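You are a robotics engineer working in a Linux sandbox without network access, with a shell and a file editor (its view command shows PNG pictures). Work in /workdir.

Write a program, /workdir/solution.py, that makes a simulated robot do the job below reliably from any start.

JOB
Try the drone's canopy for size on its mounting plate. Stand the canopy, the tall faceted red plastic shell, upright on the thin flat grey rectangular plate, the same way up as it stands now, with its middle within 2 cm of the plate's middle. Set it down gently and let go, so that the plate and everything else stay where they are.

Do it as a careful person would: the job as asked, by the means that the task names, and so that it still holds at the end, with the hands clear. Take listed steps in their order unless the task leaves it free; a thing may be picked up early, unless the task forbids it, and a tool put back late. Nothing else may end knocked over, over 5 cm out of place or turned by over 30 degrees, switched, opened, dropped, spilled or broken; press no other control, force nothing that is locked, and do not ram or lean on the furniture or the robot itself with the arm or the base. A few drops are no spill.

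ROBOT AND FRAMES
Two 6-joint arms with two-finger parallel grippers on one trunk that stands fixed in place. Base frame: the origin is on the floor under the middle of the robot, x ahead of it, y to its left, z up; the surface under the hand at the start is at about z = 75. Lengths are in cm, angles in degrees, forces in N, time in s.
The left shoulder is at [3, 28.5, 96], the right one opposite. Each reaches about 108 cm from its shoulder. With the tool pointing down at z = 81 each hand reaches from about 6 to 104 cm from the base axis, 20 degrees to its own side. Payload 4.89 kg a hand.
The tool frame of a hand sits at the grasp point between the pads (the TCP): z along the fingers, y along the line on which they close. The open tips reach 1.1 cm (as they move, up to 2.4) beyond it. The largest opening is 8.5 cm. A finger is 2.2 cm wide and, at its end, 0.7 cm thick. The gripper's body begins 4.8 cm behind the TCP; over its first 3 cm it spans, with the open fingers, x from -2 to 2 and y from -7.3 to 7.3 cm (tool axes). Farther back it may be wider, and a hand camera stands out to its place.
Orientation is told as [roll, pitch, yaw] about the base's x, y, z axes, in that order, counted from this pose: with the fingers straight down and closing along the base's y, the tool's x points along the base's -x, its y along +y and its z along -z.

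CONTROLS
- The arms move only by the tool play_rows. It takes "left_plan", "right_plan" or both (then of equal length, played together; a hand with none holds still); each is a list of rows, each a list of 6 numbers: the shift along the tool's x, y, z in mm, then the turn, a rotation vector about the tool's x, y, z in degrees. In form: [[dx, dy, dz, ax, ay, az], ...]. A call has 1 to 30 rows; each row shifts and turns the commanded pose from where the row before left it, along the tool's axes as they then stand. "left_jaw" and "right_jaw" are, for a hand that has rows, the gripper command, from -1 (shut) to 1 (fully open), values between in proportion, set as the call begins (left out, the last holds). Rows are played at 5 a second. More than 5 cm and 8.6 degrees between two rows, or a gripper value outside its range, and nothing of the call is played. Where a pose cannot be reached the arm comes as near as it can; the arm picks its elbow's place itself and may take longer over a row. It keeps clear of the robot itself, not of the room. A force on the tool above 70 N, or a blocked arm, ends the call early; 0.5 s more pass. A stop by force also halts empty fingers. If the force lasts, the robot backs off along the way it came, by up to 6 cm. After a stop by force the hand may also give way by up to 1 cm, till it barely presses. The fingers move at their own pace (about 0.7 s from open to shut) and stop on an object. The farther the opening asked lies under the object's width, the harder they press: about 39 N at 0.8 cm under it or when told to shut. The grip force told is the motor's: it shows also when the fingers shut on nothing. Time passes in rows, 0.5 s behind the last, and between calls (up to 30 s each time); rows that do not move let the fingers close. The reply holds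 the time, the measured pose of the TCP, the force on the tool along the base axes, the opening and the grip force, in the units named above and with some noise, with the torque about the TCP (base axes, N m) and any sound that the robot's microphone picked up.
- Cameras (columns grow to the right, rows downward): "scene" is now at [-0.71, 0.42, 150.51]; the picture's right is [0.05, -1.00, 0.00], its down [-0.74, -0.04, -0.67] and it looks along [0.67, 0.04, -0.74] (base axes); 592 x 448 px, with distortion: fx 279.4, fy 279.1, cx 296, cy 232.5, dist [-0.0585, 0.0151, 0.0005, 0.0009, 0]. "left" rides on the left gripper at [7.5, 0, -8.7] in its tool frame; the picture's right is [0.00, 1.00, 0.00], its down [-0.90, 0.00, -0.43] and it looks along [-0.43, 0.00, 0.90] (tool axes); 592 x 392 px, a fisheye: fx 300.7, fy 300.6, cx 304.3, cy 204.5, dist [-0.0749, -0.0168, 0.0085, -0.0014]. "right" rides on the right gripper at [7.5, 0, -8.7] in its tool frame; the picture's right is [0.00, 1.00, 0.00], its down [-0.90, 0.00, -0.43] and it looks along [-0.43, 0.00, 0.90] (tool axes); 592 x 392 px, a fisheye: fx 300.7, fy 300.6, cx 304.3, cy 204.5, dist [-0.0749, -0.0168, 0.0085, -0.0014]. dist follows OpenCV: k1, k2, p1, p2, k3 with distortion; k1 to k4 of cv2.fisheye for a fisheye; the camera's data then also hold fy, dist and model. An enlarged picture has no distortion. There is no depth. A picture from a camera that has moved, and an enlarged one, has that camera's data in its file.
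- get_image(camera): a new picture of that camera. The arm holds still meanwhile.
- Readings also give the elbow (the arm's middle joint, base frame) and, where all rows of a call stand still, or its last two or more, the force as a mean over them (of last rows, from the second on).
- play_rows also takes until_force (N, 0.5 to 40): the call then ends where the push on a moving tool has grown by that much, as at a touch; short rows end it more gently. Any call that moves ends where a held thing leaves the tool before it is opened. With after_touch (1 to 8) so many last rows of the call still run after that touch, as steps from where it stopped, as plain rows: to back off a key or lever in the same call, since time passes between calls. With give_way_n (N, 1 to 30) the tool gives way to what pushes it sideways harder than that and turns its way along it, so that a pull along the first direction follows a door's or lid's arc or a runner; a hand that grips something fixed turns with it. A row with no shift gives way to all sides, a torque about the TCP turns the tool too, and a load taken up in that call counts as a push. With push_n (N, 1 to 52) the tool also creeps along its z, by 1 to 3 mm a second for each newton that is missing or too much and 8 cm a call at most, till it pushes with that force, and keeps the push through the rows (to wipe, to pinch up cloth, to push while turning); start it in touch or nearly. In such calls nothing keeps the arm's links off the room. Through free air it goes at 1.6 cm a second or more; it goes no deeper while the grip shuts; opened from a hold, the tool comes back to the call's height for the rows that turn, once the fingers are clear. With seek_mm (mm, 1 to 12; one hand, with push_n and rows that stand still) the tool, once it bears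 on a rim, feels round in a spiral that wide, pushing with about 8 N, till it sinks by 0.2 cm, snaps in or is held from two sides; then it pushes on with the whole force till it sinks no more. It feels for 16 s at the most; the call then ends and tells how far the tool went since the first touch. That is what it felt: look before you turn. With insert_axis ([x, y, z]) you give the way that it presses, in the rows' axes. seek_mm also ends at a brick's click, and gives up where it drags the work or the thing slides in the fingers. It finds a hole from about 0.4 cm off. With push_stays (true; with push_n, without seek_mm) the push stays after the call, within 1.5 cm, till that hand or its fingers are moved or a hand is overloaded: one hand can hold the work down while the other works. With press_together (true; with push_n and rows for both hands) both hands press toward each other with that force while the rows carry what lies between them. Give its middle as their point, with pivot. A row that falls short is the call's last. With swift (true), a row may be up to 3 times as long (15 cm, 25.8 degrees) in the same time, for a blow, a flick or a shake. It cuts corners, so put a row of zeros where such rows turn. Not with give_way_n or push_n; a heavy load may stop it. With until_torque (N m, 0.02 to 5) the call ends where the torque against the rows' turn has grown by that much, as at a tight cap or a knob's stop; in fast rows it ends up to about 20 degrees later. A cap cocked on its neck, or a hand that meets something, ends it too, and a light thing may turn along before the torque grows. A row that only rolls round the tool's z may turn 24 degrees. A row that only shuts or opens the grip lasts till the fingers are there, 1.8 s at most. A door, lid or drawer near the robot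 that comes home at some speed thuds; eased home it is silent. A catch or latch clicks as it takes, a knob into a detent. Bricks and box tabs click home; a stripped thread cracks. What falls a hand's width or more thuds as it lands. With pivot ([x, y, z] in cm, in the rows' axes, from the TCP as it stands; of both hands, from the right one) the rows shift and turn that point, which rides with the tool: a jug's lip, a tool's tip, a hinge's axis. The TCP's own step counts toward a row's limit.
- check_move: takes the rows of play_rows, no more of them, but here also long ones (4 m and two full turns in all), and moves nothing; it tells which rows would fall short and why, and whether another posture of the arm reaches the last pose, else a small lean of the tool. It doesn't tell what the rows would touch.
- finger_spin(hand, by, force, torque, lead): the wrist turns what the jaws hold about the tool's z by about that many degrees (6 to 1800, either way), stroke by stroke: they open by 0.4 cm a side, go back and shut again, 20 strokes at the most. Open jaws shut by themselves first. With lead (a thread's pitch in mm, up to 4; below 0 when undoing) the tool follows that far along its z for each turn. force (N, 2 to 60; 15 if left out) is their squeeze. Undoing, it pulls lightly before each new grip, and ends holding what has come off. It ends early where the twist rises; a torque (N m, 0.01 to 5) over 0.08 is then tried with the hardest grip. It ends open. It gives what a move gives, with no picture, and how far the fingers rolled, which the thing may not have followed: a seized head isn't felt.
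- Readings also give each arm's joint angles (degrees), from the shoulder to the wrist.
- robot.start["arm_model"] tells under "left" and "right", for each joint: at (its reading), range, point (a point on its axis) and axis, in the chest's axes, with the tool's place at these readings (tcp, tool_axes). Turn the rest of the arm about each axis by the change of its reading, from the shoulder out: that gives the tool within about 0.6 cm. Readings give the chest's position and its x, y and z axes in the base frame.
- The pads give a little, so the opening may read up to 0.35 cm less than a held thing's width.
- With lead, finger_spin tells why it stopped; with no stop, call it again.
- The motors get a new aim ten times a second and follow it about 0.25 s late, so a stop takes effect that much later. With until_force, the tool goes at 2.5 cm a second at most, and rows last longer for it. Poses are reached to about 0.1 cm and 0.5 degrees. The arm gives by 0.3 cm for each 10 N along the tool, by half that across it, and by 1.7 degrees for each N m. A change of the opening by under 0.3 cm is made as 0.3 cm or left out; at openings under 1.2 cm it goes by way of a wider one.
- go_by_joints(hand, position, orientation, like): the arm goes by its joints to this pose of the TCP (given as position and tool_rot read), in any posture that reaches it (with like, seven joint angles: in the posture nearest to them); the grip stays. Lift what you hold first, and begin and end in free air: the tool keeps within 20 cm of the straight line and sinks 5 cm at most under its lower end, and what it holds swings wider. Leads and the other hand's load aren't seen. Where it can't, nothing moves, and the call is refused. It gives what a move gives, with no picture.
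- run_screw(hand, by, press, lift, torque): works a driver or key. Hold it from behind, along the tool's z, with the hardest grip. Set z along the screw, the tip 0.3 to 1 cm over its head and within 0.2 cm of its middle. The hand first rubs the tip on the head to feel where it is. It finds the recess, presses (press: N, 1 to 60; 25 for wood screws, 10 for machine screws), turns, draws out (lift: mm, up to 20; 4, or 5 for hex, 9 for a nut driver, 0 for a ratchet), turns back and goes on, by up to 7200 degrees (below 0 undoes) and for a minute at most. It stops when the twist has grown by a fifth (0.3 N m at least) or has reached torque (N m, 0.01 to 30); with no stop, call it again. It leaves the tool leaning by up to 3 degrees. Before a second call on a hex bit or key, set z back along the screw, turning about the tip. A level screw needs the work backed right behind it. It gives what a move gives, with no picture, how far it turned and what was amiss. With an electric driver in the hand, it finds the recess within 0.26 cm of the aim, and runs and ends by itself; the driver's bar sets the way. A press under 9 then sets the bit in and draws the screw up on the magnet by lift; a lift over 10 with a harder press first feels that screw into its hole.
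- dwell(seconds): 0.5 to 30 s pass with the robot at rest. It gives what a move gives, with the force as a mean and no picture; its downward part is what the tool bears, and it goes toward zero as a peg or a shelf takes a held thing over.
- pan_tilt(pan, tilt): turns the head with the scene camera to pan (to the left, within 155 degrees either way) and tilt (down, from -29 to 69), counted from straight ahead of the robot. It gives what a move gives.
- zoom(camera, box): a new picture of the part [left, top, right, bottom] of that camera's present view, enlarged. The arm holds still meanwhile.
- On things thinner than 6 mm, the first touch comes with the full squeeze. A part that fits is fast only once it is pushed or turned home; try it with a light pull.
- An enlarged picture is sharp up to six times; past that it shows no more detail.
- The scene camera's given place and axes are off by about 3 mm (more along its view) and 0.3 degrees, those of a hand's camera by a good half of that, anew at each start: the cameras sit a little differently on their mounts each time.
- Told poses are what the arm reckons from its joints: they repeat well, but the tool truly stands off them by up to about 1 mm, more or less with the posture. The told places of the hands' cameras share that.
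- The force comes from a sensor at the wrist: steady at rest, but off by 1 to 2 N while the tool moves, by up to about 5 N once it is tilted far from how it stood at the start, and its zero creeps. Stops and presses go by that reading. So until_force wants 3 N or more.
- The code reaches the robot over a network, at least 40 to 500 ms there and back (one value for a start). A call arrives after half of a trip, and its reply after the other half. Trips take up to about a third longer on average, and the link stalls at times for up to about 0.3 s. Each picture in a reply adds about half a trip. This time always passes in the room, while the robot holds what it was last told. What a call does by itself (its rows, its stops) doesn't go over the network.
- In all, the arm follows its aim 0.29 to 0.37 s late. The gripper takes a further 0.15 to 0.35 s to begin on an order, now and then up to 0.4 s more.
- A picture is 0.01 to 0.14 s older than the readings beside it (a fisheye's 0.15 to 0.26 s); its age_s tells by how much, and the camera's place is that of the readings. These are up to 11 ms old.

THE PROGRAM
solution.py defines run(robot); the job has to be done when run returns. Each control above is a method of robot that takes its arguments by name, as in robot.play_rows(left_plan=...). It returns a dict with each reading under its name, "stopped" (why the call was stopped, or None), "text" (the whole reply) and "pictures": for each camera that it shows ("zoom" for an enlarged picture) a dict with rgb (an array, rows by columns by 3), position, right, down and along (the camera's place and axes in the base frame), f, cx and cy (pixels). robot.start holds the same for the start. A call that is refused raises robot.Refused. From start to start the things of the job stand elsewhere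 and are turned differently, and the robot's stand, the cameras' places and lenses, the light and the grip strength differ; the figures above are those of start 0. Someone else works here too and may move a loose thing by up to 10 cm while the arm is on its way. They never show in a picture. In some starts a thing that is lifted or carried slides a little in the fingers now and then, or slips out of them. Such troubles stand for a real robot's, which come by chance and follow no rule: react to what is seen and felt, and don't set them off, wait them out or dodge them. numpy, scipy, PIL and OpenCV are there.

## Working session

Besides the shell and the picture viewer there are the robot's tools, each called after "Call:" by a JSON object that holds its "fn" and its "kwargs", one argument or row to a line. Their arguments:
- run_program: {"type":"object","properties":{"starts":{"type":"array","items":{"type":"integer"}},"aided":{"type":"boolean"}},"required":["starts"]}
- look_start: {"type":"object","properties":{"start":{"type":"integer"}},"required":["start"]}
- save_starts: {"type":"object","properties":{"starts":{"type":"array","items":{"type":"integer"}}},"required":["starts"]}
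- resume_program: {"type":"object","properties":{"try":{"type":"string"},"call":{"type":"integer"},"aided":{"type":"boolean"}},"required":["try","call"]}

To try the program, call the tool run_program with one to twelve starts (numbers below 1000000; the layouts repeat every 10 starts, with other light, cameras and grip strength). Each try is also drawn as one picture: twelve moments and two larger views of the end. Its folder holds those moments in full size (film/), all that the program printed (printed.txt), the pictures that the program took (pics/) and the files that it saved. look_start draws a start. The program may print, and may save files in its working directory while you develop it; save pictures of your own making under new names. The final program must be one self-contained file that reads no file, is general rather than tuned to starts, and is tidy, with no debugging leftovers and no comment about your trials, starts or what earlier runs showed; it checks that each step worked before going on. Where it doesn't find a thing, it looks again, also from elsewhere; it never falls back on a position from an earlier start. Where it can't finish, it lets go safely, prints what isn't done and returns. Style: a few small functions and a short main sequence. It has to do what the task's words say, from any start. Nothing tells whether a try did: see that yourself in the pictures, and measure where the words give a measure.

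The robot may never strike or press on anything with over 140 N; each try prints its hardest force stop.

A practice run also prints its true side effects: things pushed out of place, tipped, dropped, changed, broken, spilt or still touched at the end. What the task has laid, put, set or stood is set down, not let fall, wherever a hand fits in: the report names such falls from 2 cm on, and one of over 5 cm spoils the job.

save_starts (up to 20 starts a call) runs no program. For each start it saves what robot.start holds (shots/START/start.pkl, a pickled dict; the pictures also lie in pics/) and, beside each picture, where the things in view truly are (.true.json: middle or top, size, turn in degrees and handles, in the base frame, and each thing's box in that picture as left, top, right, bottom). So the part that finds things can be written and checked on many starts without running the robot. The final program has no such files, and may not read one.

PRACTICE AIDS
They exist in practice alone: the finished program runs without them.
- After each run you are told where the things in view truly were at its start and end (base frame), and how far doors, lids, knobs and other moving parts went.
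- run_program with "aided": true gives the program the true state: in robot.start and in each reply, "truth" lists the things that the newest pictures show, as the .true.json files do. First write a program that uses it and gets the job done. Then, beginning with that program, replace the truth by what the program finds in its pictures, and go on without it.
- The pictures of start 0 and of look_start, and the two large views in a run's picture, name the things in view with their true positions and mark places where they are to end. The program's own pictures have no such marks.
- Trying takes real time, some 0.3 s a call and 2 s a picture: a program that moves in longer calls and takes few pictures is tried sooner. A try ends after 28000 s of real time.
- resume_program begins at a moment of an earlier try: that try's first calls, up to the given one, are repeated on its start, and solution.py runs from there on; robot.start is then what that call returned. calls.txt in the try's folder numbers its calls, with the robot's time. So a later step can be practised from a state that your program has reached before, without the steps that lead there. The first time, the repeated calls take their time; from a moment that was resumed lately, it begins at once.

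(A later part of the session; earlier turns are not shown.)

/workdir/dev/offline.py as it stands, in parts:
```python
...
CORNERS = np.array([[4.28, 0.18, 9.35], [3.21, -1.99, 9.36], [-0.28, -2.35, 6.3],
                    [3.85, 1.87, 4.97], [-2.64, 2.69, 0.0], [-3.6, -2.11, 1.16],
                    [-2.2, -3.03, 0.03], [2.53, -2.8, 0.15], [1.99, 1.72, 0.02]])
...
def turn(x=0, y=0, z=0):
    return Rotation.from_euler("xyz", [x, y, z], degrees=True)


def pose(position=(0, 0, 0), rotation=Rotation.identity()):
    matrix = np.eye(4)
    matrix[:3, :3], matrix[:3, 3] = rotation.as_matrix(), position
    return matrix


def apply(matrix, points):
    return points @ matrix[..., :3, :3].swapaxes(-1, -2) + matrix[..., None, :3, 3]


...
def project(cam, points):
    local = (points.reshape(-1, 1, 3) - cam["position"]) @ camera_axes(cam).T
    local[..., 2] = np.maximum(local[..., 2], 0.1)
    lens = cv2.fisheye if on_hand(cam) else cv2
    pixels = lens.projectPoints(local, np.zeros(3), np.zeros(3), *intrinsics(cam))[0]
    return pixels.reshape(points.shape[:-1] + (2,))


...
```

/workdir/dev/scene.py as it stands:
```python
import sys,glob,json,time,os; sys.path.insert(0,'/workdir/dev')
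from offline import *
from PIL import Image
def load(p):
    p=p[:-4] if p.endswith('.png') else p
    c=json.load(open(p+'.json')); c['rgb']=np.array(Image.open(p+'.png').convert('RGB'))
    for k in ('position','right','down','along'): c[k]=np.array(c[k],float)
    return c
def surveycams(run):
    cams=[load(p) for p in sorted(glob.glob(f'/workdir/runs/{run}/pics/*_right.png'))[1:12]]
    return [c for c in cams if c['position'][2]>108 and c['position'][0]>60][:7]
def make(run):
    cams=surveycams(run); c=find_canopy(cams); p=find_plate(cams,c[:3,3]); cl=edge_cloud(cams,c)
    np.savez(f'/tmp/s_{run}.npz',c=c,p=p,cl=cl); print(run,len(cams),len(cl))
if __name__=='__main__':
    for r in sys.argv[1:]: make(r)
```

```bash
cd /workdir; cat dev/toy.py dev/toy2.py | cut -c1-260 | head -90
```

```text
import mujoco, numpy as np
from offline import CORNERS, pose, turn, apply, foot_at, leaning, GRIP_POINT, Rotation, inv, SHELL
V=' '.join(f'{v/100:.5f}' for v in CORNERS.ravel())
XML=f'''<mujoco><option timestep="0.002" cone="elliptic" impratio="5"/><default><geom solref="0.008 1" friction="0.8 0.005 0.0001"/></default>
<asset><mesh name="c" vertex="{V}"/></asset><worldbody>
<geom type="plane" size="1 1 .1"/>
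<body name="towel" mocap="true"><geom type="box" size=".2 .2 .01"/></body>
<body name="l" mocap="true"><geom name="l" type="box" size=".011 .003 .0185" priority="1"/></body>
<body name="r" mocap="true"><geom name="r" type="box" size=".011 .003 .0185" priority="1"/></body>
<body name="c"><freejoint/><geom type="mesh" mesh="c" mass="0.04"/></body></worldbody></mujoco>'''
m=mujoco.MjModel.from_xml_string(XML); d=mujoco.MjData(m)
def quat(T): return np.roll(Rotation.from_matrix(T[:3,:3]).as_quat(),1)
def drop(h,roll,pitch,edge,thick,mode,rng,tilt=51,heading=50,slope=0):
    """h: lowest corner over the table; edge: towel edge x relative to the canopy's origin"""
    mujoco.mj_resetData(m,d)
    C=foot_at(leaning(pose(rotation=turn(z=heading)),roll+rng.normal()*1.2,pitch+rng.normal()*1.2),h+rng.normal()*.1)
    d.qpos[:3]=C[:3,3]/100; d.qpos[3:]=quat(C)
    W=pose([edge+rng.normal()*.5,0,thick],turn(z=-15))@pose(rotation=turn(slope,0))@pose([-20,0,-1]); d.mocap_pos[0]=W[:3,3]/100; d.mocap_quat[0]=quat(W)
    T=C@pose(GRIP_POINT+rng.normal(size=3)*[.15,0,.15],turn(180,-tilt))
    g=np.mgrid[-1.1:1.11:.2,-2.6:1.11:.2].reshape(2,-1).T; P=SHELL.equations@inv(C)@T
    ys=np.arange(-3.5,3.5,.01); ins=np.array([((P[:,0]*g[:,:1]+P[:,1]*y+P[:,2]*g[:,1:]+P[:,3]).max(1)<0).any() for y in ys]); lo,hi=ys[ins][[0,-1]]
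    m.geom_friction[2:4,0]=0.02 if mode=='slick' else 1.0
    for i in range(500):
        if i<60:
            o={'slick':0.005,'open':min(.2,i*.005),'loose':0.015}[mode]
            for k,y in ((1,hi+o+.3),(2,lo-o-.3)):
                F=T@pose([0,y,-.75]); d.mocap_pos[k]=F[:3,3]/100; d.mocap_quat[k]=quat(F)
        mujoco.mj_step(m,d)
    R=Rotation.from_quat(np.roll(d.qpos[3:],-1)).as_matrix()
    return R[2,2]<.85
if __name__=='__main__':
    import sys
    rng=np.random.default_rng(0)
    for mode in sys.argv[1:]:
        print(mode,'topple % over edge positions; columns pitch -5,0,4,8,12')
        for h in (1.2,1.8):
            for roll in (-5,0,5,10):
                print(h,roll,[int(100*np.mean([drop(h,roll,p,e,rng.uniform(.3,.7),mode,rng,slope=rng.uniform(-2,4)) for e in (-5,-2,-1,0,1,2,4) for _ in range(2)])) for p in (-5,0,4,8,12)],flush=True)
import mujoco, numpy as np
from offline import CORNERS, pose, turn, apply, foot_at, Rotation, inv, SHELL
V=' '.join(f'{v/100:.5f}' for v in CORNERS.ravel())
XML=f'''<mujoco><option timestep="0.002" cone="elliptic" impratio="5"/><default><geom solref="0.008 1" friction="0.8 0.005 0.0001"/></default>
<asset><mesh name="c" vertex="{V}"/></asset><worldbody>
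<geom type="plane" size="1 1 .1" pos="0 0 .75"/>
<body name="l" mocap="true"><geom name="l" type="box" size=".011 .003 .0185" priority="1"/></body>
<body name="r" mocap="true"><geom name="r" type="box" size=".011 .003 .0185" priority="1"/></body>
<geom type="box" size=".2 .4 .01" pos=".722 -.009 .7455" euler="0 0 -14.5"/>
<geom type="box" size=".03 .022 .001" pos=".879 -.102 .757" euler="0 0 38"/>
<geom type="capsule" size=".01" fromto=".908 -.064 .754 .88 -.04 .7555"/>
<geom type="capsule" size=".01" fromto=".92 -.015 .7555 .87 .01 .7555"/>
<geom type="cylinder" size=".0162 .015" pos=".9145 -.1185 .7655"/>
<body name="c"><freejoint/><geom type="mesh" mesh="c" mass="0.04"/></body></worldbody></mujoco>'''
m=mujoco.MjModel.from_xml_string(XML); d=mujoco.MjData(m)
def quat(T): return np.roll(Rotation.from_matrix(T[:3,:3]).as_quat(),1)
g=np.mgrid[-1.1:1.11:.2,-2.6:1.11:.2].reshape(2,-1).T
def span(G):
    P=SHELL.equations@G; c=P[:,0]*g[:,:1]+P[:,2]*g[:,1:]+P[:,3]; b=-c/P[:,1]
    hi=np.where(P[:,1]>0,b,99).min(1); lo=np.where(P[:,1]<0,b,-99).max(1); ok=hi>lo
    return lo[ok].min(),hi[ok].max()
def drop(x,y,h,roll,pitch,gp,tilt,mode,rng,yaw=0):
    mujoco.mj_resetData(m,d)
    C=foot_at(pose([x+rng.normal()*.4,y+rng.normal()*.2,0],turn(roll+rng.normal()*1.2,pitch+rng.normal()*1.2,45+(96-x)+yaw)),h+rng.normal()*.1)
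    d.qpos[:3]=C[:3,3]/100; d.qpos[3:]=quat(C)
    G=pose([gp[0],0,gp[1]]+rng.normal(size=3)*[.15,0,.15],turn(180,-tilt)); T=C@G; lo,hi=span(G)
    m.geom_friction[1:3,0]=0.02 if mode=='slick' else 1.0
    for i in range(500):
        if i<60:
            o={'slick':0.005,'open':min(.2,i*.005),'loose':0.03}[mode]
            for k,yy in ((0,hi+o+.3),(1,lo-o-.3)):
                F=T@pose([0,yy,-.75]); d.mocap_pos[k]=F[:3,3]/100; d.mocap_quat[k]=quat(F)
        mujoco.mj_step(m,d)
    return Rotation.from_quat(np.roll(d.qpos[3:],-1)).as_matrix()[2,2]<.8
STOPS=[(94.8,-6.8),(93.4,-5.3),(91.7,-5.6),(90,-5.9),(88.3,-6.3),(86.6,-6.7)]
if __name__=='__main__':
    import sys
    rng=np.random.default_rng(0)
    for mode in sys.argv[1:]:
        print(mode,'topples of 6 per stop')
        for gp in ((1.9,4.8),(1.3,4.2),(1.9,3.8),(.7,3.6),(1.3,3.2),(0,3),(.7,2.6)):
          for roll,pitch in ((10,0),(0,0),(5,7)):
            print(gp,roll,pitch,''.join(str(sum(drop(x,y,76.8,roll,pitch,gp,53,mode,rng) for _ in range(6))) for x,y in STOPS),end=' | ',flush=True)
          print()
```

```bash
cd /workdir/dev; cat > t55.py <<'E'
from scene import *
import offline as O
O.NOTE=lambda *a,**k:None
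from PIL import ImageDraw
ims=[]
for run in ('020_start126','020_start129'):
    cam=surveycams(run)[6]
    size=400; step=0.05; centre=np.array([91,-6,75.6])
    off=(np.mgrid[:size,:size].transpose(1,2,0)-size/2)*-step
    px=project(cam,np.dstack([off,np.zeros((size,size))])+centre).astype(np.float32)
    im=cv2.remap(cam['rgb'],px,None,cv2.INTER_CUBIC)
    ims.append(im)
# height map from clouds
pts=[]
for f,sh in (('017_start116',(0,0)),('011_start10',(0,0)),('012_start13',(0,0)),('010_start0',(0,0)),('017_start115',(0,5)),('013_start8',(0,5)),('011_start12',(0,5)),('007_start3',(0,0))):
    d=np.load(f'/tmp/s_{f}.npz'); cl=d['cl']-[*sh,0]; cl=cl+(np.array([96.25,-8.35,75.0])-(d['c'][:3,3]-[*sh,0])); pts.append(cl[cl[:,2]<79])
pts=np.vstack(pts); im=np.zeros((400,400,3),np.uint8)
for p in pts[np.random.permutation(len(pts))]:
    r,c=int(200-(p[0]-91)/.05),int(200-(p[1]+6)/.05)
    col=cv2.applyColorMap(np.uint8([[np.clip((p[2]-74.8)/2.6*255,0,255)]]),cv2.COLORMAP_JET)[0,0][::-1]
    cv2.circle(im,(c,r),1,col.tolist(),-1)
ims.append(im)
out=[]
for im in ims:
    for x,y,h in ((96.25,-8.35,45),(93.6,-5.0,46),(86.6,-10.3,55)):
        f=apply(pose([x,y,0],turn(z=h)),CORNERS[[4,5,6,7,8]])
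        cv2.polylines(im,[np.int32(np.c_[200-(f[:,1]+6)/.05,200-(f[:,0]-91)/.05])],True,(255,0,255),1)
    out.append(im)
Image.fromarray(np.hstack(out)).save('/tmp/m.png')
print('   y:',np.arange(0,-10.1,-1))
for x in np.arange(96,84,-1):
    print(x,' '.join(f"{np.median(z)-75:4.1f}" if len(z:=pts[(abs(pts[:,0]-x)<.5)&(abs(pts[:,1]-y)<.5),2])>8 else '   .' for y in np.arange(0,-10.1,-1)))
E
python t55.py
```

```text
   y: [  0.  -1.  -2.  -3.  -4.  -5.  -6.  -7.  -8.  -9. -10.]
96    .    .    .    .    . -0.1    .    .    .    .    .
95    .    .    .    .    . -0.1 -0.2    .    .    .    .
94    .    .    .    .    .    . -0.3    .    .    .    .
93  0.8  1.4  1.3  0.9    .    .    .    .    .    .  1.8
92    .  1.4  1.0  0.7  0.4  0.5  0.9  0.9  0.4    .  2.2
91  1.4  1.4  1.0    .    .  1.2  1.1  0.9  0.6  0.7  1.7
90  1.4  0.7  0.7    .  1.4  1.2  0.9  0.7  0.7  0.7  1.9
89  0.9  0.7  0.9  1.6  1.7  1.3  0.7  0.7    .    .    .
88  0.7  0.9  1.2  1.5  1.4  0.7    .  0.6  0.5    .    .
87  0.7    .  0.8  0.7  0.7  0.4    .  0.4  0.5  0.4  0.5
86  0.6    .    .  0.6  0.9  0.6  0.5  0.6  0.5  0.7    .
85  0.4    .  0.5  0.7  0.2  0.2  0.5  0.2  0.5  0.5  0.6
```

View /tmp/m.png

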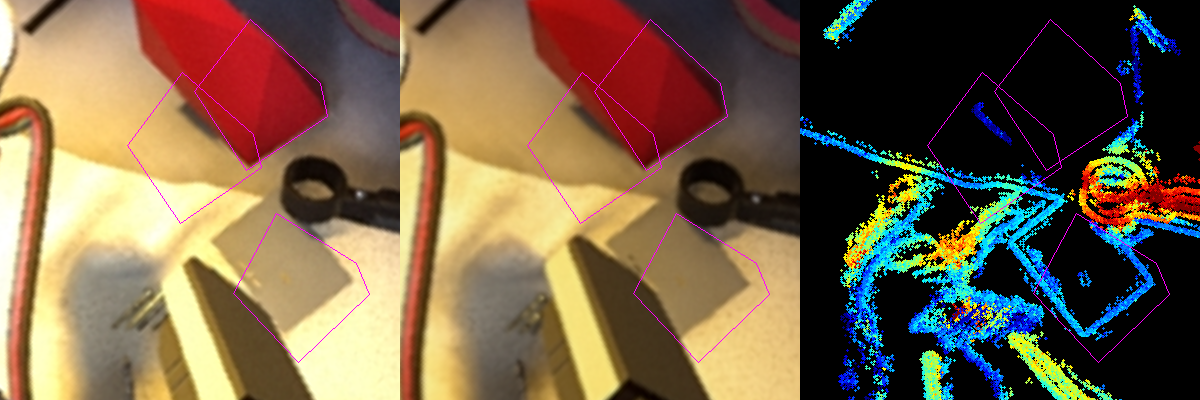

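```bash
cd /workdir; wc -l dev/core.py; ls dev | head -150
```

```text
698 dev/core.py
aided1.py
build.sh
cloud0.npy
cloud1.npy
cloud3.npy
cloud3_2.npy
cloud3_3.npy
cloud3_4.npy
cloud3_6.npy
core.py
core_v1.py
core_v2.py
core_v3.py
core_v4.py
core_v5.py
core_v6.py
core_v7.py
drop.py
head.py
lg.sh
lib.py
mont.py
offline.py
plot.py
scene.py
see.py
shim.py
sm.sh
st.py
t1.py
t10.py
t11.py
t12.py
t13.py
t14.py
t15.py
t16.py
t17.py
t18.py
t19.py
t2.py
t20.py
t21.py
t22.py
t23.py
t24.py
t25.py
t26.py
t27.py
t28.py
t29.py
t3.py
t30.py
t31.py
t32.py
t33.py
t4.py
t40.py
t41.py
t42.py
t43.py
t44.py
t45.py
t46.py
t5.py
t50.py
t51.py
t52.py
t53.py
t54.py
t55.py
t6.py
t7.py
t7b.py
t8.py
t9.py
toy.py
toy2.py
toy3.py
```

```bash
cd /workdir; sed -n 1,420p dev/core.py
```

```text
"""Stand the red canopy upright on the grey mounting plate.

The head spots the canopy. Hand pictures from above then give its pose, the plate's pose and the things
around them. The hand carries the canopy low, round those things, lowers it till it touches and looks again.
Lengths are in cm and angles in degrees; a pose is a 4 x 4 matrix in the base frame.
"""
import functools
import itertools

import cv2
import numpy as np
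from numpy.linalg import inv, norm
from scipy.optimize import least_squares
from scipy.spatial import ConvexHull, cKDTree
from scipy.spatial.transform import Rotation

TABLE = 75.0
SAFE_HEIGHT = TABLE + 24
PLATE_SIZE = np.array([6.0, 4.4])

# The canopy in its own frame, whose origin lies on its foot, right under its middle.
CORNERS = np.array([[4.28, 0.18, 9.35], [3.21, -1.99, 9.36], [-0.28, -2.35, 6.3],
                    [3.85, 1.87, 4.97], [-2.64, 2.69, 0.0], [-3.6, -2.11, 1.16],
                    [-2.2, -3.03, 0.03], [2.53, -2.8, 0.15], [1.99, 1.72, 0.02]])
SHELL = ConvexHull(CORNERS)
FOOT = CORNERS[CORNERS[:, 2] < 0.5]
MIDDLE = np.array([0.0, 0.0, 4.7])
CENTROID = np.array([0.8, -0.5, 3.1])

# The tool in the canopy's frame: slanting in over its low end, on two nearly parallel facets that face along y.
GRIP_POINT = np.array([1.6, -0.25, 4.8])
GRIP = np.eye(4)
GRIP[:3] = np.c_[Rotation.from_euler("xy", [180, -53], degrees=True).as_matrix(), GRIP_POINT]
GRIP_WIDTH, OPEN_GAP, STAND_OFF = 4.7, 6.4, 9.0

# How freely a fit may move the canopy: likely steps in x, y, z, roll, pitch and yaw, a turn as its arc at 4 cm.
ANY_WAY = 5 * np.eye(6)
STANDING = ANY_WAY[[0, 1, 5]]
BETWEEN_PADS = np.diag([0.7, 0.15, 0.7, 0.15, 0.5, 0.2])
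CAUGHT_ANEW = np.diag([1.0, 0.5, 1.0, 0.7, 0.7, 0.5])

LAST_STOP = 6  # a route's stops are numbered from 0, over the start, to this one, over the plate
ATTEMPTS = 6


class Trouble(Exception):
    """A step did not work; the message tells what was seen or felt."""


# ---------------------------------------------------------------- poses and cameras

def turn(x=0, y=0, z=0):
    return Rotation.from_euler("xyz", [x, y, z], degrees=True)


def pose(position=(0, 0, 0), rotation=Rotation.identity()):
    matrix = np.eye(4)
    matrix[:3, :3], matrix[:3, 3] = rotation.as_matrix(), position
    return matrix


def apply(matrix, points):
    return points @ matrix[..., :3, :3].swapaxes(-1, -2) + matrix[..., None, :3, 3]


def at_height(matrix, z):
    return pose([0, 0, z - matrix[2, 3]]) @ matrix


def attitude(matrix):
    return Rotation.from_matrix(matrix[..., :3, :3])


def distance(first, second):
    return norm((first - second)[:3, 3])


def heading(matrix):
    return np.degrees(np.arctan2(matrix[1, 0], matrix[0, 0]))


def tilt(matrix):
    return np.degrees(np.arccos(min(matrix[2, 2], 1)))


def glide(start, goal, steps):
    """Evenly spaced poses on the straight way from start to goal, both included."""
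    shares = np.linspace(0, 1, steps + 1)[:, None]
    swing = attitude(goal @ inv(start)).as_rotvec()
    poses = start + shares[..., None] * (goal - start)
    poses[:, :3, :3] = Rotation.from_rotvec(shares * swing).as_matrix() @ start[:3, :3]
    return poses


def camera_axes(cam):
    return np.array([cam["right"], cam["down"], cam["along"]], float)


def on_hand(cam):
    return cam.get("model") == "fisheye"


def intrinsics(cam):
    matrix = np.array([[cam["f"], 0, cam["cx"]], [0, cam.get("fy", cam["f"]), cam["cy"]], [0, 0, 1]])
    return matrix, np.array(cam.get("dist", np.zeros(4)), float)


def project(cam, points):
    local = (points.reshape(-1, 1, 3) - cam["position"]) @ camera_axes(cam).T
    local[..., 2] = np.maximum(local[..., 2], 0.1)
    lens = cv2.fisheye if on_hand(cam) else cv2
    pixels = lens.projectPoints(local, np.zeros(3), np.zeros(3), *intrinsics(cam))[0]
    return pixels.reshape(points.shape[:-1] + (2,))


def unproject(cam, pixels):
    """Pixels as points of the camera's plane at unit distance."""
    lens = cv2.fisheye if on_hand(cam) else cv2
    return lens.undistortPoints(np.array(pixels, float).reshape(-1, 1, 2), *intrinsics(cam))


def point_at(cam, pixel, z):
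    ray = np.append(unproject(cam, pixel), 1) @ camera_axes(cam)
    return cam["position"] + ray * (z - cam["position"][2]) / min(ray[2], -0.01)


def picture(robot, camera):
    return robot.get_image(camera=camera)["pictures"][camera]


def zoom_on(robot, camera, point):
    cam, size = picture(robot, camera), np.array([100, 76])
    corner = np.clip(project(cam, point) - size / 2, 0, cam["rgb"].shape[1::-1] - size).astype(int)
    return robot.zoom(camera=camera, box=[*corner.tolist(), *(corner + size).tolist()])["pictures"]["zoom"]


def level_view(cam, centre, step, size):
    """Log colours on a level square (rows along x, columns along y), and where the picture shows it."""
    offsets = (np.mgrid[:size, :size].transpose(1, 2, 0) - size / 2) * step
    pixels = project(cam, np.dstack([offsets, np.zeros((size, size))]) + centre).astype(np.float32)
    shown = ((pixels > 2) & (pixels < np.array(cam["rgb"].shape[1::-1]) - 3)).all(-1)
    if on_hand(cam):
        across, down = np.moveaxis((pixels - [cam["cx"], cam["cy"]]) / cam["f"], -1, 0)
        fingers = (down > 0.55) | (down > 0.1) & (abs(across) > 0.24)
        shown &= (np.hypot(across, down) < 0.93) & ~fingers
    colours = cv2.remap(cam["rgb"], pixels, None, cv2.INTER_CUBIC).astype(np.float32)
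    return np.log(cv2.GaussianBlur(colours, (0, 0), 0.7) + 25), shown[..., None]


# ---------------------------------------------------------------- seeing the canopy

def red_patches(cam):
    """Outlines of the most saturated red patches, the largest first."""
    rgb = cv2.GaussianBlur(cam["rgb"].astype(np.float32), (0, 0), 0.8)
    redness = (rgb[..., 0] - rgb[..., 1:].max(-1)) / (rgb[..., 0] + 10)
    level = max(0.45, 0.68 * cv2.erode(redness, np.ones((5, 5))).max())
    mask = cv2.morphologyEx((redness > level).astype(np.uint8), cv2.MORPH_OPEN, np.ones((3, 3)))
    outlines = cv2.findContours(mask, cv2.RETR_EXTERNAL, cv2.CHAIN_APPROX_NONE)[0]
    return [o[:, 0] for o in sorted(outlines, key=cv2.contourArea, reverse=True) if len(o) > 25]


def patch_edges(cam, outline):
    """Pixels on a patch's rim and ridges, but none at the hand's palm or its soft shadow."""
    rgb = cam["rgb"].astype(np.float32)
    region = cv2.dilate(cv2.fillPoly(np.zeros(rgb.shape[:2], np.uint8), [outline], 1), np.ones((7, 7)))
    fine, coarse = (np.array(np.gradient(cv2.GaussianBlur(rgb, (0, 0), blur), axis=(1, 0))) for blur in (1.3, 4))
    if on_hand(cam):
        region[int(cam["cy"] + 0.52 * cam["f"]):] = 0
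        region &= norm(fine, axis=(0, 3)) > 1.7 * norm(coarse, axis=(0, 3))
    pixels = np.argwhere(cv2.Canny(*np.int16(fine * 100), 170, 300, L2gradient=True) * region)[:, ::-1]
    return pixels[::max(1, len(pixels) // 150)]


def edges_near(cams, point):
    """For each picture that has one, the edges of the largest red patch close to the point."""
    found = []
    for cam in cams:
        pixel, reach = tuple(project(cam, point)), 3 * cam["f"] / norm(point - cam["position"])
        near = [o for o in red_patches(cam) if cv2.pointPolygonTest(o, pixel, True) > -reach]
        pixels = patch_edges(cam, near[0]) if near else []
        if len(pixels) > 30:
            found.append((cam, unproject(cam, pixels)))
    return found


def edge_gaps(canopy, edges):
    """How far each edge point lies from the nearest edge that the canopy would show."""
    gaps = []
    for cam, points in edges:
        local = (apply(canopy, CORNERS) - cam["position"]) @ camera_axes(cam).T
        facing = SHELL.equations @ inv(canopy) @ [*cam["position"], 1] > 0
        triangles = (local[:, :2] / np.maximum(local[:, 2:], 0.5))[SHELL.simplices[facing]]
        starts, spans = triangles.reshape(-1, 2), (np.roll(triangles, 1, 1) - triangles).reshape(-1, 2)
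        along = np.clip(((points - starts) * spans).sum(-1) / (spans ** 2).sum(-1), 0, 1)
        apart = norm(points - starts - along[..., None] * spans, axis=-1)
        gaps.append(apart.min(1, initial=1) * norm(local.mean(0)))
    return np.concatenate(gaps)


def fit_canopy(guess, edges, freedom):
    """The share of the edges that the best pose near the guess explains, and that pose."""
    def moved(values):
        change = values @ freedom
        return guess @ pose(CENTROID + change[:3], Rotation.from_rotvec(change[3:] / 4)) @ pose(-CENTROID)

    def misfit(values, scale):
        return np.r_[np.sqrt(np.log1p((edge_gaps(moved(values), edges) / scale) ** 2)), 3 * values]

    if not edges:
        return 0.0, guess
    values = np.zeros(len(freedom))
    for scale in (0.4, 0.08):
        values = least_squares(misfit, values, args=(scale,), max_nfev=25).x
    return np.mean(edge_gaps(moved(values), edges) < 0.2), moved(values)


def filled(canopy, edges):
    """How much of the canopy's outline the edges enclose, on average over the pictures."""
    def area(points):
        return cv2.contourArea(cv2.convexHull(np.float32(points)))

    corners = apply(canopy, CORNERS)
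    return np.mean([area(points) / area(unproject(cam, project(cam, corners))) for cam, points in edges])


def find_canopy(cams):
    """The pose of the standing canopy in these pictures, or None."""
    for outline in red_patches(cams[-1])[:3]:
        centre = point_at(cams[-1], outline.mean(0), TABLE + CENTROID[2])
        edges = edges_near(cams, centre)
        guesses = [pose(centre, turn(z=yaw)) @ pose(-CENTROID) for yaw in range(0, 360, 30)]
        share, canopy = max((fit_canopy(guess, edges, STANDING) for guess in guesses), key=lambda fit: fit[0])
        if len(edges) > 1:
            share, canopy = fit_canopy(canopy, edges, ANY_WAY)
        NOTE("find_canopy", share, len(edges), filled(canopy, edges) if edges else 0, canopy)
        if share > 0.75 and 2 * len(edges) > len(cams) and filled(canopy, edges) > 0.6:
            return canopy
    return None


def track_canopy(cam, expected, freedom, drops=(0,)):
    """The canopy's pose in a picture, and how far its corners are from where they were expected."""
    edges = edges_near([cam], apply(expected, CENTROID)[0])
    fits = [fit_canopy(pose([0, 0, -sunk]) @ expected, edges, freedom) for sunk in drops]
    share, canopy = next(fit for fit in fits if fit[0] > max(share for share, _ in fits) - 0.08)
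    NOTE("track", share, canopy, norm(apply(canopy - expected, CORNERS), axis=1).max())
    if share < 0.5:
        raise Trouble("the canopy is not seen where it should be")
    return canopy, norm(apply(canopy - expected, CORNERS), axis=1).max()


# ---------------------------------------------------------------- seeing the plate

def edge_field(cams, centre, size):
    """Mean edge direction over the pictures, on a level square with 1 mm pixels."""
    total, count = 0, 0
    for cam in cams:
        colours, shown = level_view(cam, centre, 0.1, size)
        slope = np.dstack(np.gradient(cv2.GaussianBlur(colours.mean(-1), (0, 0), 1.0)))
        total += shown * slope / np.sqrt((slope ** 2).sum(-1, keepdims=True) + 0.03 ** 2)
        count += shown
    return np.float32(total / np.maximum(count, min(2, len(cams))))


def whole_plate(ends, flanks, face):
    """A rating that asks for all four edges and a plain face."""
    return (np.mean(ends + flanks, 0) + np.min(ends + flanks, 0)) / 2 - face


def plate_corner(ends, flanks, face):
    """A rating that is content with two edges that meet."""
    return np.minimum(np.max(ends, 0), np.max(flanks, 0))


def match_plate(cams, centre, size, heights, yaws, rate=whole_plate):
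    """Score, middle and yaw of the plate-sized rectangle that rates best."""
    long, wide = (PLATE_SIZE * 5).round().astype(int)
    matches = []
    for z in heights:
        field = edge_field(cams, [*centre[:2], z], size)
        for yaw in yaws:
            axes = np.float32(turn(z=yaw).as_matrix()[:2, :2])
            spin = cv2.getRotationMatrix2D((size / 2, size / 2), -yaw, 1)
            turned = cv2.warpAffine(field, spin, (size, size)) @ axes
            end = abs(cv2.blur(turned[..., 0], (2 * wide - 3, 1)))
            flank = abs(cv2.blur(turned[..., 1], (1, 2 * long - 3)))
            score = rate(ends=[np.roll(end, shift, 0) for shift in (long, -long)],
                         flanks=[np.roll(flank, shift, 1) for shift in (wide, -wide)],
                         face=cv2.blur(norm(turned, axis=-1), (2 * wide - 9, 2 * long - 9)))
            score = score[long + 4:-long - 4, long + 4:-long - 4]
            peak = np.unravel_index(score.argmax(), score.shape) - np.array(score.shape) / 2
            matches.append((score.max(), np.append(centre[:2] + axes @ peak * 0.1, z), yaw))
    return max(matches, key=lambda match: match[0])


def find_plate(cams, centre):
    """The pose of the plate's top, if the pictures show the whole plate, else None."""
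    _, middle, yaw = match_plate(cams, centre, 560, [TABLE + 0.3, TABLE + 1.0], range(0, 180, 4))
    heights = TABLE + np.arange(-0.4, 2.1, 0.15)
    score, middle, yaw = match_plate(cams, middle, 110, heights, range(yaw - 4, yaw + 5))
    NOTE("plate", score, middle, yaw)
    return pose(middle + [0, 0, 0.2], turn(z=yaw)) if score > 0.3 else None


def glimpse_plate(robot, plate):
    """Where the head sees the plate's middle, even with the hand over it; None if it is not near this pose."""
    middle, yaw = plate[:3, 3], heading(plate)
    cam = zoom_on(robot, "scene", middle)
    score, seen, _ = match_plate([cam], middle, 108, middle[2:], yaw + np.arange(-2, 4), plate_corner)
    NOTE("glimpse", score, seen)
    return seen if score > 0.5 else None


# ---------------------------------------------------------------- seeing what is in the way

def sweep_edges(view, others, heights):
    """The edge points of one levelled view, each at the height where the other views agree with it."""
    def patches(image, cells):
        values = cv2.remap(image, np.float32(cells), None, cv2.INTER_LINEAR).reshape(len(cells), -1)
        return values / np.sqrt(np.einsum("ij,ij->i", values, values) + 0.0075)[:, None]

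    origin, detail, edges, focal = view
    middle = len(detail) / 2
    cells = np.float32(edges[:, None, ::-1] + np.mgrid[-2:3, -2:3].reshape(2, -1).T)
    own, scores = patches(detail, cells), []
    for z in heights:
        matches = []
        for place, image, _, _ in others:
            scale = float((origin[2] - z) / (place[2] - z))
            shift = middle * (1 - scale) + focal * (origin - place)[1::-1] / (place[2] - z)
            matches.append(np.einsum("ij,ij->i", own, patches(image, cells * scale + np.float32(shift))))
        scores.append(np.sort(matches, 0)[1:].mean(0))
    z, best = heights[np.argmax(scores, 0)], np.max(scores, 0)
    rival = np.where(abs(heights[:, None] - z) > 1.3, scores, 0).max(0)
    points = np.c_[origin[:2] + (edges - middle) / focal * (origin[2] - z)[:, None], z]
    return points[(best > 0.4) & (rival < best - 0.1)]


def edge_cloud(cams, canopy, focal=280, size=560):
    """Points on the edges of the things around the canopy that several views confirm."""
    views = []
    for cam in cams:
        origin = cam["position"]
        colours, shown = level_view(cam, origin - [0, 0, 1], 1 / focal, size)
        rays = apply(canopy, CENTROID + 1.12 * (CORNERS - CENTROID)) - origin
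        outline = cv2.convexHull(np.int32(size / 2 - focal * rays[:, 1::-1] / rays[:, 2:]))
        edges = cv2.Canny(np.uint8((colours - 3.2) * 100), 20, 40, L2gradient=True) * shown[..., 0]
        edges = np.argwhere(cv2.fillConvexPoly(edges, outline, 0))[::2]
        views.append((origin, (colours - cv2.GaussianBlur(colours, (0, 0), 2.5)) * shown, edges, focal))
    heights = np.arange(TABLE - 1, SAFE_HEIGHT, 0.25)
    clouds = [sweep_edges(view, views[:i] + views[i + 1:], heights) for i, view in enumerate(views)]
    points = np.vstack(clouds)
    points = points[sum(cKDTree(cloud).query(points)[0] < 0.35 for cloud in clouds) >= 3]
    return points[cKDTree(points).query(points, 14)[0][:, -1] < 1.2]


# ---------------------------------------------------------------- planning the way

def hand_balls(gap):
    """The hand with its wrist and camera as balls (x, y, z, radius) in the tool's frame."""
    finger = [(x, gap / 2 + 0.5, z, 0.75) for x in (-0.45, 0.45) for z in (1.3, 0.2, -1)]
    finger += [(0, gap / 2 + 1.4, -2.4, 1.4), (0, gap / 2 + 1.9, -4.2, 1.5),
               (0, 3.5, -6, 1.9), (0, 5.8, -6.3, 1.3), (0, 5.8, -8.3, 1.3)]
    body = [(0, 0, -7, 2.2), (0, 0, -10.5, 4), (0, 0, -14, 4), (0, 0, -18, 4.3), (0, 0, -22, 4.3),
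            (0, 0, -25, 6), (-9, 0, -24, 8), (7.5, 0, -8.7, 2.4)]
    return np.vstack([finger, np.multiply(finger, [1, -1, 1, 1]), body])


def canopy_gaps(canopy, points):
    """How far the points lie outside the canopy."""
    planes = SHELL.equations @ inv(canopy)
    return (planes[..., :3] @ points.T + planes[..., 3:]).max(-2)


def way_out(tool):
    """From a grip, the tool's poses back along the fingers and then up."""
    back = tool @ pose([0, 0, -STAND_OFF])
    return [tool, back, at_height(back, SAFE_HEIGHT)]


def least(gaps):
    """The smallest gap along the last axis, with little weight on single stray points."""
    return np.sort(gaps)[..., :6].mean(-1) if gaps.shape[-1] else np.inf


def shortfall(gaps, wanted):
    """A cost for gaps that are smaller than wanted."""
    return (np.maximum(wanted - gaps, 0) ** 2).sum()


def way_through(stops):
    legs = zip(stops, stops[1:])
    return np.vstack([glide(start, goal, 1 + int(distance(start, goal) / 0.9)) for start, goal in legs])


def hand_room(tools, gap, obstacles):
    """The hand's least clearance at these poses of the tool."""
    balls = hand_balls(gap)
    return (obstacles.query(apply(tools, balls[:, :3]))[0] - balls[:, 3]).min()


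def leaning(canopy, roll, pitch, yaw):
    return canopy @ pose(GRIP_POINT, turn(roll, pitch, yaw)) @ pose(-GRIP_POINT)


def foot_at(canopy, z):
    return pose([0, 0, z - apply(canopy, CORNERS)[:, 2].min()]) @ canopy


def sort_cloud(cloud, canopy, plate):
    """The points of things that stand up, without stray clusters, and of marks that lie flat beside the plate."""
    cloud = cloud[canopy_gaps(canopy, cloud) > np.interp(cloud[:, 2] - canopy[2, 3], [2, 9], [0.5, 1.9])]
    local = apply(inv(plate), cloud)
    standing = cloud[local[:, 2] > 1]
    standing = standing[cKDTree(standing).query(standing, 60)[0][:, -1] < 3]
    flat = cloud[(local[:, 2] <= 1) & ((abs(local[:, :2]) - PLATE_SIZE / 2).max(1) > 0.45)]
    return standing, flat[cKDTree(standing[:, :2]).query(flat[:, :2])[0] > 1.5]


def plan_landing(canopy, plate, standing, flat):
```

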